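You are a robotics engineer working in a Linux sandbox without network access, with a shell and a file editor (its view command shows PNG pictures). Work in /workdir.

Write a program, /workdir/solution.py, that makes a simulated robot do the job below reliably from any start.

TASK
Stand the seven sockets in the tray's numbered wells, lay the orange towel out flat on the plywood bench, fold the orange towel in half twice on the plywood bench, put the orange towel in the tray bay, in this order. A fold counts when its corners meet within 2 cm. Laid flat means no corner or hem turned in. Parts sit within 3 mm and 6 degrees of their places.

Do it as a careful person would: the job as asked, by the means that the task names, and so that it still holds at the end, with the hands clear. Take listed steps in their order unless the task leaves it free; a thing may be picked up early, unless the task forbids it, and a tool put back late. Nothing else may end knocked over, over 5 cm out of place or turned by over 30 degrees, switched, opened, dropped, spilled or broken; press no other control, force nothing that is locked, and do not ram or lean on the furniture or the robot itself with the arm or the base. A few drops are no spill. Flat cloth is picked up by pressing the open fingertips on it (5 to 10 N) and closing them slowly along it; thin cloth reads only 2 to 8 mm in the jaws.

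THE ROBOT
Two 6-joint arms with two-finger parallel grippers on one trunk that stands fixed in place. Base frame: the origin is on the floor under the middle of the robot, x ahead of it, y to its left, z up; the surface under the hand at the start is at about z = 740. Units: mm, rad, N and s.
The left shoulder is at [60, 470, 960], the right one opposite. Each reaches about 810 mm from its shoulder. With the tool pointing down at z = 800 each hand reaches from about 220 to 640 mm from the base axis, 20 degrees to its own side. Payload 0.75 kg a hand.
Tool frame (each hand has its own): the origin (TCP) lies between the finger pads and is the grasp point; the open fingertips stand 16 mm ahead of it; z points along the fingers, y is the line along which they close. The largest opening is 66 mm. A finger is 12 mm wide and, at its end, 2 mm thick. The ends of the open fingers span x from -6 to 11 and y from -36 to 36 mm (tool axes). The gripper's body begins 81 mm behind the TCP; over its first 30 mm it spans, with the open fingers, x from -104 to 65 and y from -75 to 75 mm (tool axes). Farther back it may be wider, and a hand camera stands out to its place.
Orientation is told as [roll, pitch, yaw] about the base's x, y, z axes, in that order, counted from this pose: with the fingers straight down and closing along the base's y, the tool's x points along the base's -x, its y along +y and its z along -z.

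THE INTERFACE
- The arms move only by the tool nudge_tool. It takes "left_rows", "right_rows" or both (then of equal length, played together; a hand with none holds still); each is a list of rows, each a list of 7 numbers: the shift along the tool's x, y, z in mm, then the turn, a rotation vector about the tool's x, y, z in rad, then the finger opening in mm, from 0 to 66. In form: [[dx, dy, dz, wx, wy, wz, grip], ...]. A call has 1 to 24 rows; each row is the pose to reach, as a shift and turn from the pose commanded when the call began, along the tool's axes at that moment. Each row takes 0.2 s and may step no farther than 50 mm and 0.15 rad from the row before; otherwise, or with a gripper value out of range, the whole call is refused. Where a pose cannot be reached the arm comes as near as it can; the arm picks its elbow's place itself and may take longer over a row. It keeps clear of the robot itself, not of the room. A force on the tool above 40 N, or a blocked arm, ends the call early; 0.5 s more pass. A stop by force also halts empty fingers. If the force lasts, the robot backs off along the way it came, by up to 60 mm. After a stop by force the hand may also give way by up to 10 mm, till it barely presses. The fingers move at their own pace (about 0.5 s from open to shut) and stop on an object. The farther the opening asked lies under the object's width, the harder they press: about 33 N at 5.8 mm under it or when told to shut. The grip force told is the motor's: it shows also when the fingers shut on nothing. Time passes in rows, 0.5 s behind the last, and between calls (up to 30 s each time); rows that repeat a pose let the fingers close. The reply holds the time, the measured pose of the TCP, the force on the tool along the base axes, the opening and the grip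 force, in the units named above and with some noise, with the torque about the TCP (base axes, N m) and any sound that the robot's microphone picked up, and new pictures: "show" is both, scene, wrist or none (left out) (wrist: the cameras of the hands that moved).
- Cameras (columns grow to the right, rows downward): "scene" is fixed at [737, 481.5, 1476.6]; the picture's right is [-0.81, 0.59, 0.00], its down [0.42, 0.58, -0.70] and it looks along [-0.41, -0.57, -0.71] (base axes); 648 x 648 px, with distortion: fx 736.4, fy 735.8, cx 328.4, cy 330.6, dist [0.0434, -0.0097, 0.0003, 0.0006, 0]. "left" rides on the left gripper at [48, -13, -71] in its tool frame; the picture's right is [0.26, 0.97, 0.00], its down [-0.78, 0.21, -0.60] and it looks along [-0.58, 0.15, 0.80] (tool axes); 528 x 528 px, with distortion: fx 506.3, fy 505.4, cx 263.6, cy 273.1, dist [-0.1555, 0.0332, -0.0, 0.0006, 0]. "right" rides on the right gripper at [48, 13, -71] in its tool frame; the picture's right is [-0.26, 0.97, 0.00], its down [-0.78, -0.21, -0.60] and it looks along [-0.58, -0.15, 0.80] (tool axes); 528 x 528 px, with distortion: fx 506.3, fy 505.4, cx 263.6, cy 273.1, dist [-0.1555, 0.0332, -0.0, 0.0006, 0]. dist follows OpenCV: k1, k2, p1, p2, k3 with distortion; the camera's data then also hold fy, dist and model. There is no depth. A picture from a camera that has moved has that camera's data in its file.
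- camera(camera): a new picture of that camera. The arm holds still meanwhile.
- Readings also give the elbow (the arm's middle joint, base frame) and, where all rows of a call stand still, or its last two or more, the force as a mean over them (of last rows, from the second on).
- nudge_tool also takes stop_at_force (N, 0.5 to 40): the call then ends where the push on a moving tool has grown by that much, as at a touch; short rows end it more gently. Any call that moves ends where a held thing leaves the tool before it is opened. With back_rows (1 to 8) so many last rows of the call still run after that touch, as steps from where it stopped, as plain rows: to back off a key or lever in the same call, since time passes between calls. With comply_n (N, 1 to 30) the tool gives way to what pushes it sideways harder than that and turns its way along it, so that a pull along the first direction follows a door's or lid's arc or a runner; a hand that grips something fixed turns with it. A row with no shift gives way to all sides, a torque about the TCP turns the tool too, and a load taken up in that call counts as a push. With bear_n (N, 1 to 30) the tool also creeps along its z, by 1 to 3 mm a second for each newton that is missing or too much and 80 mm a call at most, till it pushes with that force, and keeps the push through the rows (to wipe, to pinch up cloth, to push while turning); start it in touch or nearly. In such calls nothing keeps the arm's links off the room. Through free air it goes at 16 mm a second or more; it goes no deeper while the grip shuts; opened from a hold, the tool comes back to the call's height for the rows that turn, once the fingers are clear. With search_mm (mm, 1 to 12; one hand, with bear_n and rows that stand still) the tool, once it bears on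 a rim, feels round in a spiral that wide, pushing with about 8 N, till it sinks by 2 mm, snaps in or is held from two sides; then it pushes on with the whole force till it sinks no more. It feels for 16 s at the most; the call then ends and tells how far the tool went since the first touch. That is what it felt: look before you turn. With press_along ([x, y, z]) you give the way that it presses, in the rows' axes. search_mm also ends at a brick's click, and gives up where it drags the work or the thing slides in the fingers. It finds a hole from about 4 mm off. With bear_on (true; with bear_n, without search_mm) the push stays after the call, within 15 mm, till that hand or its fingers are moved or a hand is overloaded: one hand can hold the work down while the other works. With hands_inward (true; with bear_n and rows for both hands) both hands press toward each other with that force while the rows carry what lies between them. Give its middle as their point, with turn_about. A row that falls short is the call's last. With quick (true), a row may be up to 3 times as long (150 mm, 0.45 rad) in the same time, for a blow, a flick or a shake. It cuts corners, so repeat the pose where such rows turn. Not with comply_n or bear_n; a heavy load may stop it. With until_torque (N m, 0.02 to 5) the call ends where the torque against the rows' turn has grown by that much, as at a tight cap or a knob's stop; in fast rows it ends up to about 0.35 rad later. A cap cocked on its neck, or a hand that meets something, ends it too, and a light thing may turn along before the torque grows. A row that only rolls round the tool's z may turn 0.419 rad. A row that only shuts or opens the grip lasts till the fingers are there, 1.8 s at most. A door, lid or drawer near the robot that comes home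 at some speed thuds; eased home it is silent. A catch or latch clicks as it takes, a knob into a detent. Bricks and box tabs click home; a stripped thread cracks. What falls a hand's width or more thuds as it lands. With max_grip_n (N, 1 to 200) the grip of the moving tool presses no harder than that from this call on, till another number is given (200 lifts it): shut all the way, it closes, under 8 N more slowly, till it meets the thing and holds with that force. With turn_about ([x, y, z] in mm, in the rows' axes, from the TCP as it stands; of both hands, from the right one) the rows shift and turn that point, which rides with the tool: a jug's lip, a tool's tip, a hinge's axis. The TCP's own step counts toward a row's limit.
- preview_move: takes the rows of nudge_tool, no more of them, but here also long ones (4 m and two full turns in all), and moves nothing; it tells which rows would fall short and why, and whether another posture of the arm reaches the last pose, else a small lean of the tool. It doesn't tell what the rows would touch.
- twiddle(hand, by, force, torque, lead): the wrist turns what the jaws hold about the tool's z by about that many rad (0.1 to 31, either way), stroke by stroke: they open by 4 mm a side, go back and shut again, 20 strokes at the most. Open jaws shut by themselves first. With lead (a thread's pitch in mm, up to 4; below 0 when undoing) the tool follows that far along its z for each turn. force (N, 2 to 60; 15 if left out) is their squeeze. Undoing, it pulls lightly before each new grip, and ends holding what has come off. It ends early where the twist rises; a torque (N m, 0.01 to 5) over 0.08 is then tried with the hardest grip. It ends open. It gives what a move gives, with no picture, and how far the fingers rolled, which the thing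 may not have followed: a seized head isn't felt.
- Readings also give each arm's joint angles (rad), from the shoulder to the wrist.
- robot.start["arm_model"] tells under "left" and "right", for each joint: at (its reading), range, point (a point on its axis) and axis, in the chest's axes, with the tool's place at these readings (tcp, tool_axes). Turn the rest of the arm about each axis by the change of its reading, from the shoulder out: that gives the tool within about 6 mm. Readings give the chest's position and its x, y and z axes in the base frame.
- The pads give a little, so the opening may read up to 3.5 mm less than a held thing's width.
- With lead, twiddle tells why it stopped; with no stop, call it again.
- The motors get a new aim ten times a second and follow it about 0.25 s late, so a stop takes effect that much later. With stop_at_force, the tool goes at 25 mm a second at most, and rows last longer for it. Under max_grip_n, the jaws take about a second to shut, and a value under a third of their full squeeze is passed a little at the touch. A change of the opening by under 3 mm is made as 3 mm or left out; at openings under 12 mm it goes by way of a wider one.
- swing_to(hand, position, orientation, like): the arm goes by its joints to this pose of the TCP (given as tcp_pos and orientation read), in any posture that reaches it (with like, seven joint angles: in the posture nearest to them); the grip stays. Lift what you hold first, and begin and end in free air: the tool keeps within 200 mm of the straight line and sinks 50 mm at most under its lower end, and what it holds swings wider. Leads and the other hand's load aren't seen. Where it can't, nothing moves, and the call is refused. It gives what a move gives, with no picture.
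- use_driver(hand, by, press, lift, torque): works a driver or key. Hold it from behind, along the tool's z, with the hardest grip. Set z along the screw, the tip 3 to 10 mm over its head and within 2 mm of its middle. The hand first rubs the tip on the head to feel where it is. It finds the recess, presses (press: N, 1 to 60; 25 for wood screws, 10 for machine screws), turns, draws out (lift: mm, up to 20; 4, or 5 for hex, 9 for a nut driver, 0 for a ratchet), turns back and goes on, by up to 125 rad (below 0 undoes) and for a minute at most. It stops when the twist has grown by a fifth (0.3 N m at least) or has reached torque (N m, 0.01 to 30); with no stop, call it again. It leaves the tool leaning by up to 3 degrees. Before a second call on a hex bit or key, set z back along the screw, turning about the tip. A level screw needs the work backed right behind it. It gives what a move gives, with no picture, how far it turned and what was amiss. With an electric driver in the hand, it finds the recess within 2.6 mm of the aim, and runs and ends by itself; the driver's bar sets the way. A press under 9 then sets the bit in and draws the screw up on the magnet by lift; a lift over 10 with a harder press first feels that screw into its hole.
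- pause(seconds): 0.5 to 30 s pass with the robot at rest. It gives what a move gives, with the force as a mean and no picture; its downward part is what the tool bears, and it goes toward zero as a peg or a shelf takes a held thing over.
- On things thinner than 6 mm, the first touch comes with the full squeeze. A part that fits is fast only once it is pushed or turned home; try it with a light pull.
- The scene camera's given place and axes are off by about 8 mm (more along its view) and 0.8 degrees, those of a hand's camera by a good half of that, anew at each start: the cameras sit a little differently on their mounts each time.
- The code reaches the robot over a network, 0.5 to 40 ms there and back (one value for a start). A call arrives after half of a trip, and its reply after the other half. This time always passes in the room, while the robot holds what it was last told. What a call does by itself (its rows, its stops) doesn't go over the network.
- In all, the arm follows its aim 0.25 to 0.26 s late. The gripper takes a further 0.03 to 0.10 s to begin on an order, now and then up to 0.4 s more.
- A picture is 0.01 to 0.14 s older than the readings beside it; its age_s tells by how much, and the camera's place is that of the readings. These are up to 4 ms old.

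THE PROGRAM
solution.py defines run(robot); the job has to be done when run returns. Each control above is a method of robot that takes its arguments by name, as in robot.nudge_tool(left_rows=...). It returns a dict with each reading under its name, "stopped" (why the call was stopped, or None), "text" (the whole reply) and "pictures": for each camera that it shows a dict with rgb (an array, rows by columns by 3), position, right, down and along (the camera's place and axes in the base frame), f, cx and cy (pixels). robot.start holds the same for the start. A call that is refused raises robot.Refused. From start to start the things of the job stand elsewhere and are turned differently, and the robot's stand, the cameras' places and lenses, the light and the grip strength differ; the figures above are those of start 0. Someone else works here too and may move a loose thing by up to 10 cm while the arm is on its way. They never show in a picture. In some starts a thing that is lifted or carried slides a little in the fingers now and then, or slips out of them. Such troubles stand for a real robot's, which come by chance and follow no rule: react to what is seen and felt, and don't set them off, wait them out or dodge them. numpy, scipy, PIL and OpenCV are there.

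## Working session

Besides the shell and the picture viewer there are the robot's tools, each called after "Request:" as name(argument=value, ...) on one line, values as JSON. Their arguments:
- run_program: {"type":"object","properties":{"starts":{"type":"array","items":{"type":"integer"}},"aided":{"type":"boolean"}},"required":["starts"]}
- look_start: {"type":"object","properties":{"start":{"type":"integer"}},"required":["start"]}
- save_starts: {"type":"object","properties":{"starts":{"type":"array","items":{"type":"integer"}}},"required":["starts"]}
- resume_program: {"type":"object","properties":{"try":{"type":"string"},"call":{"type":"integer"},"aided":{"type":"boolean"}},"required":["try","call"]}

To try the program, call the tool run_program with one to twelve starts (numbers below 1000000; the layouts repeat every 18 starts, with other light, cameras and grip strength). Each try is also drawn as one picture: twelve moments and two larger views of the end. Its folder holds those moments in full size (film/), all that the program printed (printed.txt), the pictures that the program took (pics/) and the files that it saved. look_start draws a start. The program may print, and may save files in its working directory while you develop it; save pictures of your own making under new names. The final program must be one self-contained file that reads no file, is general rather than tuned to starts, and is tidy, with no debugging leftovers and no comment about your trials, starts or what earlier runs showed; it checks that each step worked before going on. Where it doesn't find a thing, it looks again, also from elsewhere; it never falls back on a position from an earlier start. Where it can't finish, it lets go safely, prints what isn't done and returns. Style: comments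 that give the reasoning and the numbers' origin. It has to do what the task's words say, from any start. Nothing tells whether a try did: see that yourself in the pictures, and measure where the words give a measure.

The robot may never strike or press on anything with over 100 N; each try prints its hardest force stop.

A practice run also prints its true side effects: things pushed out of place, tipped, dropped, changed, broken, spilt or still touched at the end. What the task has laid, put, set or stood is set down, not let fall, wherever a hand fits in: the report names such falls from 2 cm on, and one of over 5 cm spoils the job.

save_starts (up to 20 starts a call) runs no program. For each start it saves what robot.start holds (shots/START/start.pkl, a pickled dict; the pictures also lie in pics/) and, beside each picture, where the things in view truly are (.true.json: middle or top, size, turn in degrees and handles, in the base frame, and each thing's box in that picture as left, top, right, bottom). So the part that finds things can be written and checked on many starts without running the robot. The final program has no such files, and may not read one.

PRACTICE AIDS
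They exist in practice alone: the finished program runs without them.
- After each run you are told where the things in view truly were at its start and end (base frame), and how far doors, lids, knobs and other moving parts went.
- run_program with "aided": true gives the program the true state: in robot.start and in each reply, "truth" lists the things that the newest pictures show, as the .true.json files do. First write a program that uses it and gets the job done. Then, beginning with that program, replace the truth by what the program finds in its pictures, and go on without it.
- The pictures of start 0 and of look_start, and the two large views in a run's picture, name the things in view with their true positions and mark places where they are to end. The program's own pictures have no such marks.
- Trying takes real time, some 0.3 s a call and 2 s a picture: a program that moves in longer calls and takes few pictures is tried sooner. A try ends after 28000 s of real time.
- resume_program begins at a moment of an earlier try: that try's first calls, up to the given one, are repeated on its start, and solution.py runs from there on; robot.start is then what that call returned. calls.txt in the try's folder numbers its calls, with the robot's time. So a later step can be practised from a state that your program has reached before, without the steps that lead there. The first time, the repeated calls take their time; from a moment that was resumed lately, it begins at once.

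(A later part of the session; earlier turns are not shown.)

View /workdir/runs/066_start632/film.png

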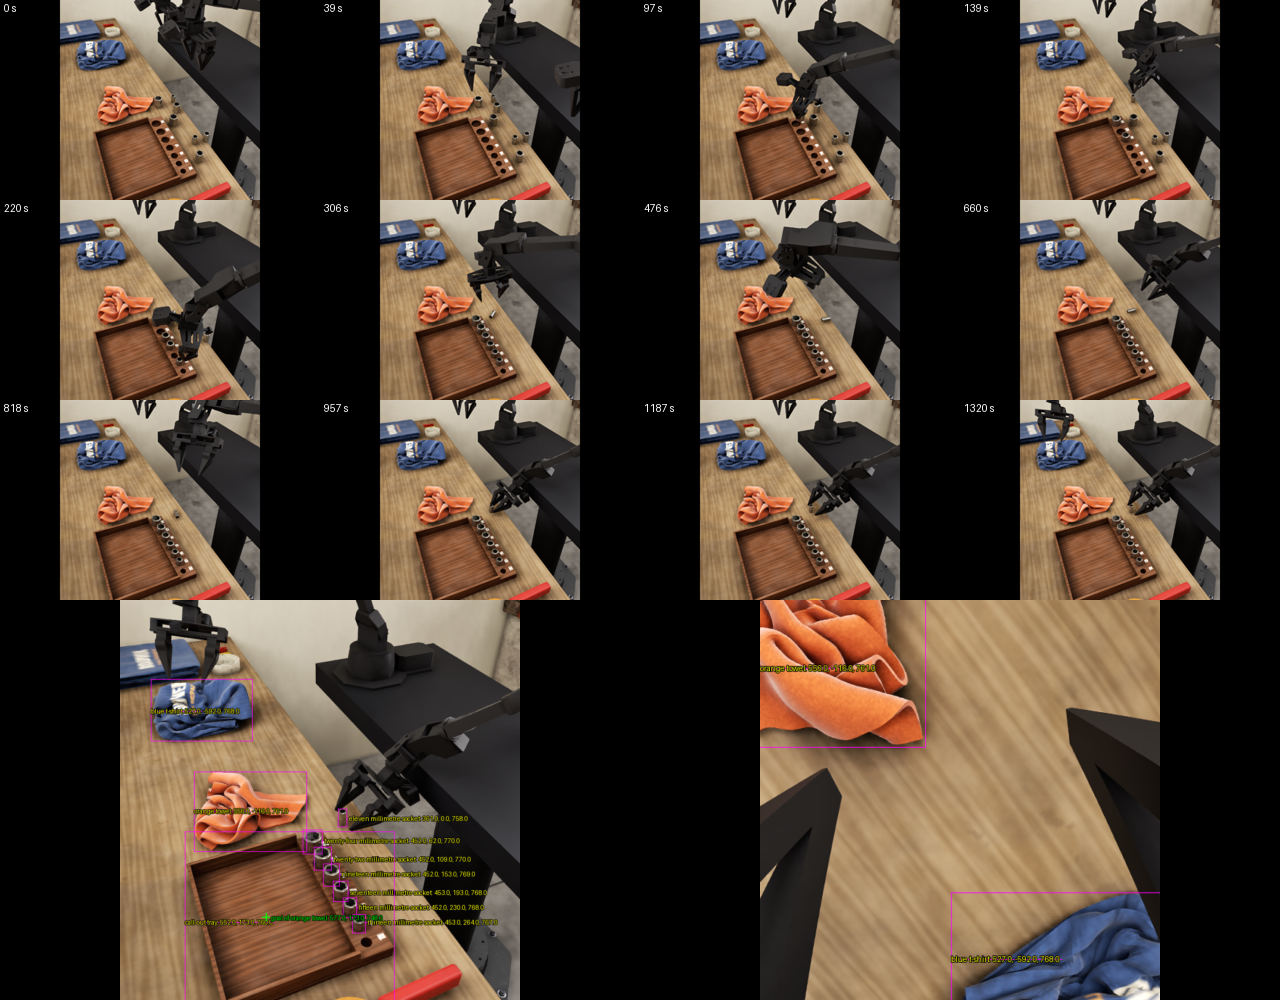

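View /workdir/runs/066_start583/film.png

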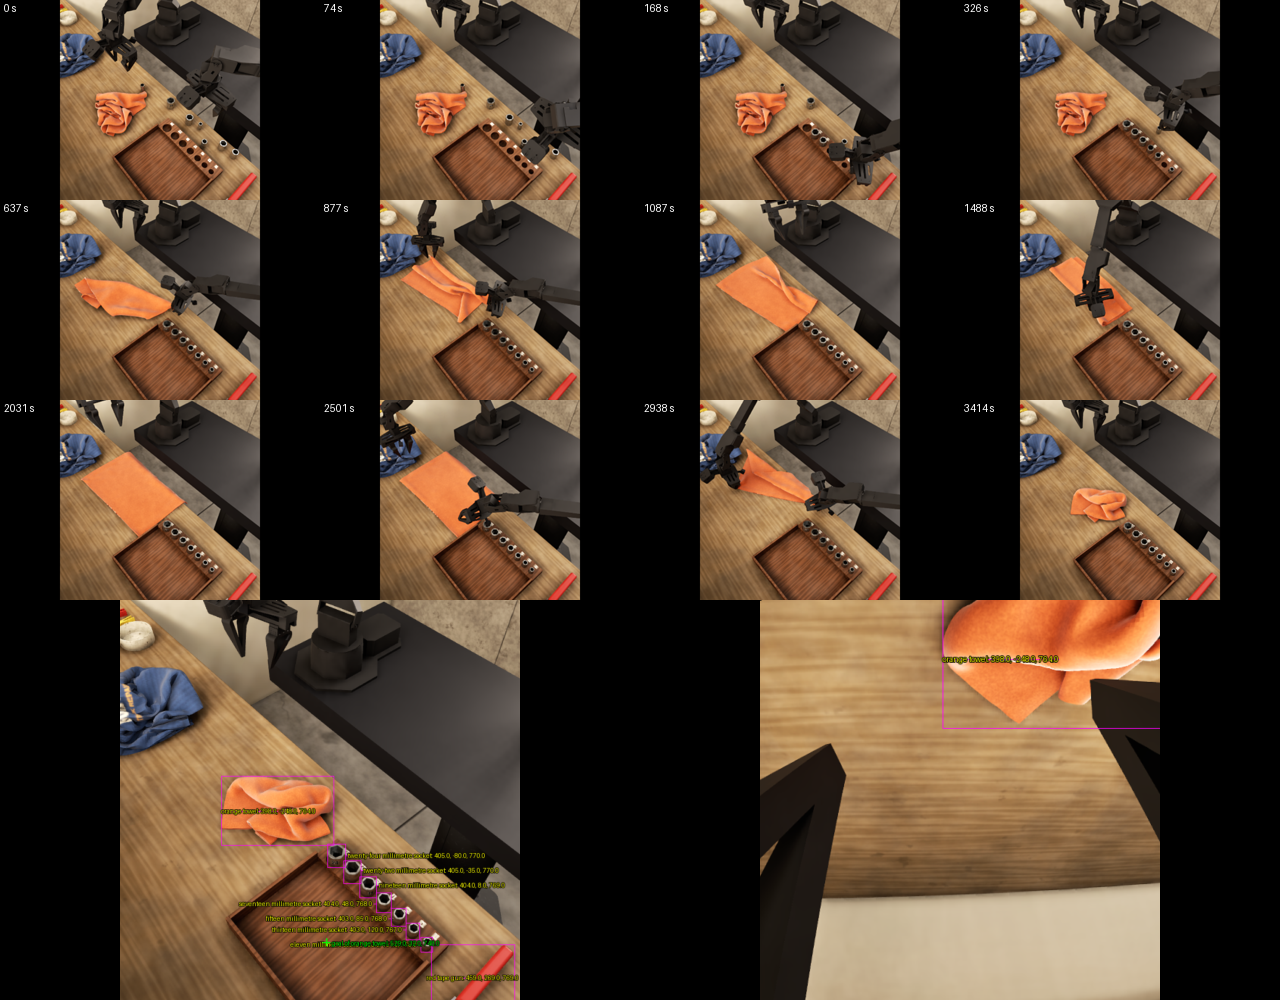

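```bash
cd /workdir; cat src/c_tray.py src/d_cell.py; cat dev/u.py
```

```text
# ======================================================================================
# The tray, and calibration on it
# ======================================================================================

# The tray, measured in pictures. Its frame lies on the bench under its middle, with x from
# the row of wells to the bay and y towards the smallest well.
SIZES = (11, 13, 15, 17, 19, 22, 24)
TRAY_HALF = np.array([135.0, 145.0])
TRAY_WALL_TOP, TRAY_ROW_TOP, TRAY_FLOOR, TRAY_WALL = 40.0, 22.2, 8.0, 8.0
TRAY_ROW_END, WELL_X, LABEL_X = -77.0, -99.0, -126.0
BENCH_EDGE = 250.0      # how far before the tray's middle the bench ends, less a margin of 12
BAY_X, BAY_HALF = 25.0, np.array([101.5, 137.0])
WELL_Y = dict(zip(SIZES, (120.7, 89.55, 55.5, 18.5, -21.5, -64.65, -111.25)))
WELL_RADIUS = dict(zip(SIZES, (8.8, 10.1, 11.6, 13.1, 14.6, 16.3, 18.0)))


class Tray:
    """Where the tray stands."""

    def __init__(self, x, y, yaw):
        self.pos, self.yaw, self.axes = np.array([x, y, BENCH]), yaw, turn(yaw * UP)

    def place(self, *local):
        return self.pos + self.axes @ np.array(local, float)

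    def local(self, points):
        return (np.asarray(points) - self.pos) @ self.axes

    def well(self, size):
        return self.place(WELL_X, WELL_Y[size], TRAY_ROW_TOP)

    def distance(self, points):
        """How far points lie outside the tray, seen from above (below 0: inside)."""
        over = np.abs((np.asarray(points)[..., :2] - self.pos[:2]) @ self.axes[:2, :2]) - TRAY_HALF
        return np.linalg.norm(np.maximum(over, 0), axis=-1) + np.minimum(over.max(-1), 0)

    def ground(self, point):
        """The height at which a thing rests: on the bench, in the bay or a well, or on the row."""
        if self.distance(point) > 0:
            return BENCH
        sunk = self.local(point)[0] > TRAY_ROW_END or any(norm((self.well(size) - point)[:2]) < 5 for size in SIZES)
        return BENCH + (TRAY_FLOOR if sunk else TRAY_ROW_TOP)

    def corners(self):
        return np.array([self.place(x * TRAY_HALF[0], y * TRAY_HALF[1], z * (TRAY_WALL_TOP if x > 0 else TRAY_ROW_TOP))
                         for x in (-1, 1) for y in (-1, 1) for z in (0, 1)]
                        + [self.place(TRAY_ROW_END, y * TRAY_HALF[1], TRAY_WALL_TOP) for y in (-1, 1)])

    def rims(self, sizes, count=24):
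        outline = Outline()
        for size in sizes:
            outline.circle(self.well(size), WELL_RADIUS[size], count)
        return outline

    def silhouette(self, eye):
        """The tray's edges against the bench: a side's foot if the side shows, else its top."""
        (x, y), eye, outline = TRAY_HALF, self.local(eye), Outline()
        sides = [((-x, -y), (-x, y), (1, 0), TRAY_ROW_TOP, 30), ((x, -y), (x, y), (-1, 0), TRAY_WALL_TOP, 30)]
        for s in (-1, 1):
            sides += [((-x, s * y), (TRAY_ROW_END - 10, s * y), (0, -s), TRAY_ROW_TOP, 6),
                      ((TRAY_ROW_END, s * y), (x, s * y), (0, -s), TRAY_WALL_TOP, 22)]
        for a, b, inward, top, count in sides:
            z = 0.0 if (eye[:2] - a) @ inward < 0 else top
            outline.line(self.place(*a, z), self.place(*b, z), self.axes @ at(inward, 0), count, 0.04)
        return outline


def match_row(view, near, reach, yaws, scales=(1.0,), filled=()):
    """Search a rectified picture for the dark wells and the white numbers beside them.

    Returns the three best matches, each as its score, the tray and the scale it appears at:
    the row also resembles itself when shifted by one well.
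    """
    grid = Grid(near[:2] - reach - 162, near[:2] + reach + 162, 1.5)
    grey, seen = view.resample(grid.points(BENCH + TRAY_ROW_TOP), np.log(view.grey() + 0.15))
    seen = seen.astype(np.float32)
    grey = seen * (grey - cv2.GaussianBlur(grey * seen, (0, 0), 9) / (cv2.GaussianBlur(seen, (0, 0), 9) + 1e-3))
    grey = np.clip(grey, -0.6, 0.6)
    half = int(160 / grid.step)
    trials, scores = [(yaw, scale) for yaw in yaws for scale in scales], []
    for yaw, scale in trials:
        pattern = np.zeros((2 * half + 1, 2 * half + 1), np.float32)
        for size in SIZES:
            radius = WELL_RADIUS[size]
            spots = [] if size in filled else [(WELL_X, radius + 5, 0.7), (WELL_X, radius, -1.0)]
            for x, spot, value in spots + [(LABEL_X, 10, -0.5), (LABEL_X, 6, 1.5)]:
                i, j, _ = 16 * (half + turn(yaw * UP) @ [x - WELL_X, WELL_Y[size], 0] * scale / grid.step)
                cv2.circle(pattern, (int(j), int(i)), int(16 * spot * scale / grid.step), value, -1, cv2.LINE_8, 4)
        scores.append(cv2.matchTemplate(grey, pattern, cv2.TM_CCORR) / np.abs(pattern).sum())
    best, which, matches = np.max(scores, 0), np.argmax(scores, 0), []
    for index in peaks(best, int(18 / grid.step))[:3]:
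        yaw, scale = trials[which[index]]
        middle = grid.place(np.add(index, half)) - WELL_X * heading(yaw)[:2]
        matches.append((float(best[index]), Tray(*middle, yaw), scale))
    return matches


def fit_to_tray(view, tray, reaches, spread, wells=SIZES):
    """Move the camera until the tray's edges fall on those in its picture.

    spread is how far the camera may be off, as a turn about the row's middle and a shift.
    Returns the view, the information on these six and the number of edge points that agree.
    """
    grey, redness, pivot = view.grey(), view.redness(), tray.well(17)
    rims, step = tray.rims(wells), np.zeros(6)
    for reach in reaches:
        current = view.moved(step, pivot)
        sides = tray.silhouette(current.pos)
        found = [rims.seek(current, grey, reach), sides.seek(current, redness, reach)]
        good = np.r_[found[0][2] > 0.08, found[1][2] > 0.04]
        points = np.vstack([rims.points, sides.points])[good]
        pixels, normals = (np.vstack([f[k] for f in found])[good] for k in (0, 1))
        # Edges of hue are softer than the wells' rims and lean towards their darker side.
        trust = np.r_[np.ones(len(rims.points)), np.full(len(sides.points), 0.6)][good]

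        def misses(s):
            return ((view.moved(s, pivot).project(points) - pixels) * normals).sum(1) * trust
        step, left, information = robust_fit(misses, step, np.asarray(spread, float), max(reach / 2.5, 1.0))
    return view.moved(step, pivot), information, int((np.abs(left) < 1.0).sum())


def snap_to_tray(view, tray, reach=65, filled=()):
    """fit_to_tray for a camera whose place is known only within some degrees."""
    yaws, here = tray.yaw + np.radians(np.arange(-10, 10.1, 1.25)), tray.place(WELL_X, 0, TRAY_ROW_TOP)
    fits = []
    for _, seen, scale in match_row(view, here, reach, yaws, (0.96, 1.0, 1.04), filled):
        back = turn((tray.yaw - seen.yaw) * UP)
        guess = view.placed(here + back @ (view.pos - seen.place(WELL_X, 0, TRAY_ROW_TOP)) / scale, view.axes @ back.T)
        fits.append(fit_to_tray(guess, tray, (14, 10, 7, 5, 3, 2), [0.06] * 3 + [8.0] * 3, set(SIZES) - set(filled)))
    return max(fits, key=lambda fit: fit[2])


def tray_as_seen(tray, view, fitted, pivot):
    """The tray, moved so that view sees it (best near pivot) as the fitted camera sees it now."""
    back = view.axes.T @ fitted.axes
    moved = Tray(0, 0, tray.yaw + turn_vector(back)[2])
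    moved.pos[:2] = (view.pos + back @ (pivot - fitted.pos) - moved.axes @ tray.local(pivot))[:2]
    return moved


def fit_fingertips(arm, views, opening):
    """Find the camera's place on the hand from the fingers; False if they do not show.

    The black fingers are what stays put while warm-coloured wood passes behind them.
    """
    warmth = cv2.GaussianBlur(np.mean([v.rgb for v in views], 0).astype(np.float32) @ np.float32([1, 0, -0.8]), (0, 0), 1.0)
    dark, light = np.percentile(warmth, [5, 55])
    image = np.clip((warmth - dark) / (0.7 * (light - dark)), 0, 1)
    outline = Outline()
    for s in (-1, 1):
        near, far = np.array([5.2, s * opening / 2, TIP]), np.array([-5.2, s * opening / 2, TIP])
        outline.line(near, far, UP, 12, 0.15)
        outline.line(far, far + [-5.5, 0, -30], -X_AXIS, 12, 0.15)
        outline.line(near, near + [0, s * 10.8, -10], UP, 10, 0.15)
    view = views[0].placed(arm.mount_pos, arm.mount_axes)
    shifts = 2.0 * (np.indices((23, 23, 23)).reshape(3, -1).T - 11)
    (outer, seen), (inner, _) = (view.resample(outline.points + k * outline.across - shifts[:, None], image) for k in (2, -2))
    shift = shifts[np.argmax(((outer - inner) * seen).mean(1) - 2e-4 * (shifts ** 2).sum(1))]
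    for reach in (14, 10, 7, 5, 3):
        pixels, normals, strength = outline.seek(view.placed(arm.mount_pos + shift, view.axes), image, reach)
        good = strength > 0.15

        def misses(s):
            return ((view.project(outline.points - s) - pixels) * normals).sum(1)[good]
        shift, left, _ = robust_fit(misses, shift, np.full(3, 8.0), max(reach / 1.5, 3.0))
    arm.camera_pos = arm.mount_pos + shift
    dbg("fingers", arm.name, shift, (np.abs(left) < 3).sum(), np.median(np.abs(left)))  #DBG
    return (np.abs(left) < 3).sum() >= 42      # more than one finger's worth of the 68 points


def solve_calibration(arms, tray, sightings):
    """Fit both arms' errors and the tray's place to the cameras' places as the tray tells them.

    A sighting is (arm, view as read, view fitted to the tray, information of that fit).
    Returns the tray, and by how many standard deviations each sighting disagrees.
    """
    count, pivot = len(ERROR_SPREAD), tray.well(17)
    # No constant errors explain a picture better than this: 0.05 degrees and 0.25 mm.
    floor = np.diag(np.repeat([1e-3, 0.25], 3) ** 2)
    prior = np.r_[np.ones(2 * count), 1e-3, 1e-3, 0.1]

    def miss(x, arm, read, fitted):
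        model = arm.calibrated(read, x[:-3] * ERROR_SPREAD)
        model = model.moved(np.r_[0, 0, -x[-1] / 100, 0, 0, 0], tray.pos + at(x[-3:-1], 0))
        spin = fitted.axes.T @ model.axes
        return np.r_[turn_vector(spin), fitted.pos - pivot - spin @ (model.pos - at(x[-3:-1], 0) - pivot)]
    x = np.r_[np.concatenate([arm.errors / ERROR_SPREAD for arm in arms]), 0, 0, 0]
    for widths in ((1000, 100, 30, 10), (10, 6, 4, 4)):
        misses, slopes = np.zeros((len(sightings), 6)), np.zeros((len(sightings), 6, len(x)))
        for k, (arm, read, fitted, information) in enumerate(sightings):
            own = np.r_[count * arms.index(arm) + np.arange(count), -3, -2, -1]
            weight = np.linalg.cholesky(np.linalg.inv(np.linalg.inv(information / 4 + 1e-6 * np.eye(6)) + floor)).T
            misses[k] = weight @ miss(x[own], arm, read, fitted)
            for index, step in zip(own, 0.01 * np.eye(len(own))):
                slopes[k, :, index] = (weight @ miss(x[own] + step, arm, read, fitted) - misses[k]) / 0.01
        left = misses
        for width in widths:        # a bad fit must not sway the rest
            weighted = slopes / (1 + (left ** 2).sum(1) / width ** 2)[:, None, None]
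            step = -np.linalg.solve(np.einsum("kij,kil", weighted, slopes) + np.diag(prior),
                                    np.einsum("kij,ki", weighted, misses) + prior * x)
            left = misses + slopes @ step
        x = x + step
    for k, arm in enumerate(arms):
        arm.errors = x[count * k:count * (k + 1)] * ERROR_SPREAD
    return Tray(*(tray.pos[:2] + x[-3:-1]), tray.yaw + x[-1] / 100), np.linalg.norm(left, axis=1)
# The robot's own stand reaches over the bench's near edge up to here (seen in pictures).
STAND_FRONT, STAND_TOP = 185.0, 835.0
# From where to where along the tool's x the gripper's body reaches, and its rail, which alone is 150 mm wide.
BODY, RAIL = (-104.0, 65.0), (-30.0, 30.0)


class Cell(Hands):
    """The calibrated robot at its bench."""

    def __init__(self, robot):
        super().__init__(robot)
        self.tray = None

    def park(self, *arms):
        """Swing hands up and out to their own side, clear of the work and the cameras."""
        paths = {}
        for arm in arms:
            pos, axes = arm.goal
            rest = (at(arm.shoulder + [270, -70 * arm.side, 0], BENCH + 290), tool_axes(-0.3 * arm.side, 0.25))
            if norm(pos - rest[0]) > 30:
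                high = (at(pos, max(pos[2], BENCH + 150)), axes)
                paths[arm] = (arm.glide(arm.goal, high) if pos[2] < BENCH + 145 else []) + arm.glide(high, rest)
        if paths:
            self.play(paths, {arm: OPEN for arm in paths})

    def viewpoint(self, arm, target, distance, axes):
        """The pose with these axes from which the camera sees the target clear of the fingers."""
        sight = unit(axes @ arm.mount_axes.T @ [0, -0.12, 1])
        pos = target - distance * sight - axes @ arm.camera_pos
        # 110 mm over the bench clears all that stands on it, a heap of cloth included.
        clear = pos[2] > BENCH + 110 + TIP and pos[0] > 210
        return (pos, axes) if clear and arm.reaches(pos, axes) else None

    def overhead(self, arm, target, distance, sight=-UP):
        """The reachable pose that sees the target most nearly along a line of sight, or None."""
        out, best = arm.outward(target), (np.inf, None)
        now = wrap(lean_and_yaw(arm.goal[1])[1] - out)
        for spin in np.arange(-2.7, 2.71, 0.3):
            leans = [(0, 0)] + [(a, b) for a in (0.2, 0.4, 0.55, 0.7) for b in np.arange(12) * np.pi / 6]
            for lean, towards in leans:
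                axes = tool_axes(out + spin, lean, out + towards)
                steep = unit(axes @ arm.mount_axes.T @ [0, -0.12, 1]) @ sight
                cost = np.arccos(min(steep, 1.0)) + 0.06 * abs(spin - now)
                if cost < best[0]:
                    pose = self.viewpoint(arm, target, distance, axes)
                    best = (cost, pose) if pose else best
        return best[1]

    def travel(self, arm, pose, **options):
        """Go to a pose by a way that passes over all that stands on the bench."""
        (pos, axes), high = arm.goal, BENCH + 115
        corners = [(at(pos, high), axes)] * bool(pos[2] < high) + [(at(pose[0], high), pose[1])] * bool(pose[0][2] < high)
        return self.move(arm, *corners, pose, pose, **options)

    def look_down(self, target, distance, sight=-UP):
        """Bring the nearer hand's camera over a point. Returns that arm, or None."""
        for arm in sorted(self.arms, key=lambda arm: norm(arm.shoulder - target)):
            pose = self.overhead(arm, target, distance, sight)
            if pose:
                self.park(self.other(arm))
                self.travel(arm, pose, grip=OPEN)
                return arm
        return None

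    def clearance(self, pose, opening, sockets, cloth=(), body=BODY):
        """How far the hand in this pose keeps from bench, tray, robot's stand, sockets and cloth."""
        hull = [(x, y, z) for x in np.linspace(*body, 3) for y in (-75, -38, 0, 38, 75) for z in (-81, -111)] + [(75, 0, -55)]
        points = pose[0] + np.vstack([*finger_points(opening), hull]) @ pose[1].T
        local = self.tray.local(points)
        # Heights are held better than places, so they count threefold.
        wall = (local[:, 0] > 110) | ((np.abs(local[:, 1]) > TRAY_HALF[1] - TRAY_WALL - 4) & (local[:, 0] > TRAY_ROW_END - 4))
        top = np.where(wall, TRAY_WALL_TOP, np.where(local[:, 0] < TRAY_ROW_END + 4, TRAY_ROW_TOP - 3, TRAY_FLOOR))
        gaps = [np.maximum(self.tray.distance(points), 3 * (local[:, 2] - top)), 3 * local[:, 2],
                np.maximum(points[:, 0] - STAND_FRONT, points[:, 2] - STAND_TOP)]
        gaps += [socket.distance(points) for socket in sockets]
        gaps += [(np.abs((socket.body() - pose[0]) @ pose[1] - [np.mean(body), 0, -140]) - [np.ptp(body) / 2, 75, 59]).max(1) for socket in sockets]
        if len(cloth):      # cloth gives way, so it only has to stay out from between the fingers and under the body
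            cloth = (np.array(cloth) - pose[0]) @ pose[1]
            gaps.append(4 + 0.4 * np.maximum(np.maximum(np.abs(cloth[:, 0]) - 8, np.abs(cloth[:, 1]) - opening / 2), 0))
            gaps.append(4 + 0.4 * np.maximum((np.abs(cloth - [-20, 0, -110]) - [100, 85, 45]).max(1), 0))
        return min(gap.min() for gap in gaps)

    def find_tray(self):
        """The tray as the scene camera shows it, or None."""
        view = self.picture("scene")
        self.dbg_scene = view  #DBG
        score, tray, _ = match_row(view, np.array([420.0, 100, 0]), 350, np.radians(np.arange(-30, 31, 2.0)))[0]
        dbg("tray", score, tray.pos, tray.yaw)  #DBG
        return tray if score > 0.15 else None

    def tour(self, arm, tray, opening):
        """Pictures of the tray from postures in which each wrist joint shows its offset."""
        views = []
        for spin, lean, towards in ((0, 0, 0), (0.7, 0.45, -2.0), (1.4, 0.3, 0), (2.4, 0.55, 0), (0.3, 0.3, 0.5),
                                    (-0.7, 0.45, 2.0), (-1.4, 0.35, -0.5), (-2.3, 0.55, 0.2), (0, 0.3, np.pi)):
            poses = (self.viewpoint(arm, target, distance, tool_axes(out + spin * arm.side, lean, out + towards * arm.side))
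                     for along in (0, 50, 100) for distance in (270, 330, 400)
                     for target in [tray.place(-70, along * arm.side, 20)] for out in [arm.outward(target)])
            pose = next((pose for pose in poses if pose), None)
            if pose:
                self.travel(arm, pose, grip=opening)
                views.append(self.picture(arm.name))
        self.park(arm)
        return views

    def measure_arms(self):
        """Look at the tray from several postures of each arm and solve for the arms' errors.

        True if the pictures agree; they do not, for one, if the tray was moved in between.
        """
        tray, pictures = self.find_tray(), []
        scene = self.__dict__.pop('dbg_scene')  #DBG
        for arm in self.arms if tray else ():
            arm.errors = 0 * arm.errors
            for opening in (OPEN, 40.0):    # wide open, a finger may lie outside the picture
                views = self.tour(arm, tray, opening)
                if len(views) > 1 and fit_fingertips(arm, views, opening):
                    pictures += [(arm, arm.hide_fingers(view, opening)) for view in views]
                    break
        fits = [snap_to_tray(arm.calibrated(view), tray) for arm, view in pictures]
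        for _ in range(3):
            sightings = [(arm, view, *fit[:2]) for (arm, view), fit in zip(pictures, fits) if fit[2] > 80]
            if {sighting[0] for sighting in sightings} != set(self.arms):
                return False
            tray, misses = solve_calibration(self.arms, tray, sightings)
            fits = [fit_to_tray(arm.calibrated(view), tray, (6, 4, 3, 2), [0.01] * 3 + [3.0] * 3) for arm, view in pictures]
        self.tray = tray
        dbg("calibrated", self.tray.pos, self.tray.yaw, misses, [s[0].name[0] for s in sightings], len(pictures))  #DBG
        for arm in self.arms: dbg(arm.name, np.degrees(arm.errors[:6]), arm.errors[6:12], np.degrees(arm.errors[12:]))  #DBG
        _, seen, _ = match_row(scene, self.tray.well(17), 60, self.tray.yaw + np.radians(np.arange(-3, 3.1, 0.5)))[0]  #DBG
        scene = scene.moved(np.r_[0, 0, self.tray.yaw - seen.yaw, self.tray.well(17) - seen.well(17)], seen.well(17))  #DBG
        scene, _, agree = fit_to_tray(scene, self.tray, (5, 3, 2), [0.01] * 3 + [8.0] * 3)  #DBG
        self.scene_place = (scene.pos, scene.axes)  #DBG
        return (misses < 6).sum() > 0.8 * len(pictures)

    def calibrate(self):
        for attempt in range(3):
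            self.park(*self.arms)
            for arm in self.arms if attempt else ():    # in case it was the arms that hid the tray
                self.shift(arm, [-40 * attempt, 50 * attempt * arm.side, 0])
            if self.measure_arms():
                return
        raise Stuck("the cameras do not show the tray well enough to go by")
import glob,re,json,cv2,numpy as np,os
def pics(run):
    d=f'/workdir/runs/{run}'
    ts=[float(l.split()[1]) for l in open(d+'/calls.txt') if 'camera' in l]
    fs=sorted((f for f in glob.glob(d+'/pics/*.png') if not os.path.basename(f).startswith('000')),key=lambda f:int(os.path.basename(f).split('_')[0]))
    assert len(ts)==len(fs),(len(ts),len(fs))
    return list(zip(ts,fs))
def rect(f,z,half=110,k=1.8,centre=None):
    j=json.load(open(f[:-4]+'.json')); im=cv2.imread(f)
    pos=np.array(j['position']); A=np.array([j['right'],j['down'],j['along']])
    ray=A.T@np.array([0,-0.12,1]); c=pos+ray*(z-pos[2])/ray[2] if centre is None else centre
    g=np.arange(-half,half,1/k); X,Y=np.meshgrid(-g,-g,indexing='ij'); P=np.stack([c[0]+X,c[1]+Y,0*X+z],-1)
    L=((P-pos)@A.T).reshape(-1,3)
    px,_=cv2.projectPoints(L,np.zeros(3),np.zeros(3),np.array([[j['f'],0,j['cx']],[0,j['fy'],j['cy']],[0,0,1.]]),np.array(j['dist'],float))
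    px=px.reshape(*X.shape,2).astype(np.float32)
    return cv2.remap(im,px[...,0],px[...,1],cv2.INTER_CUBIC)
```

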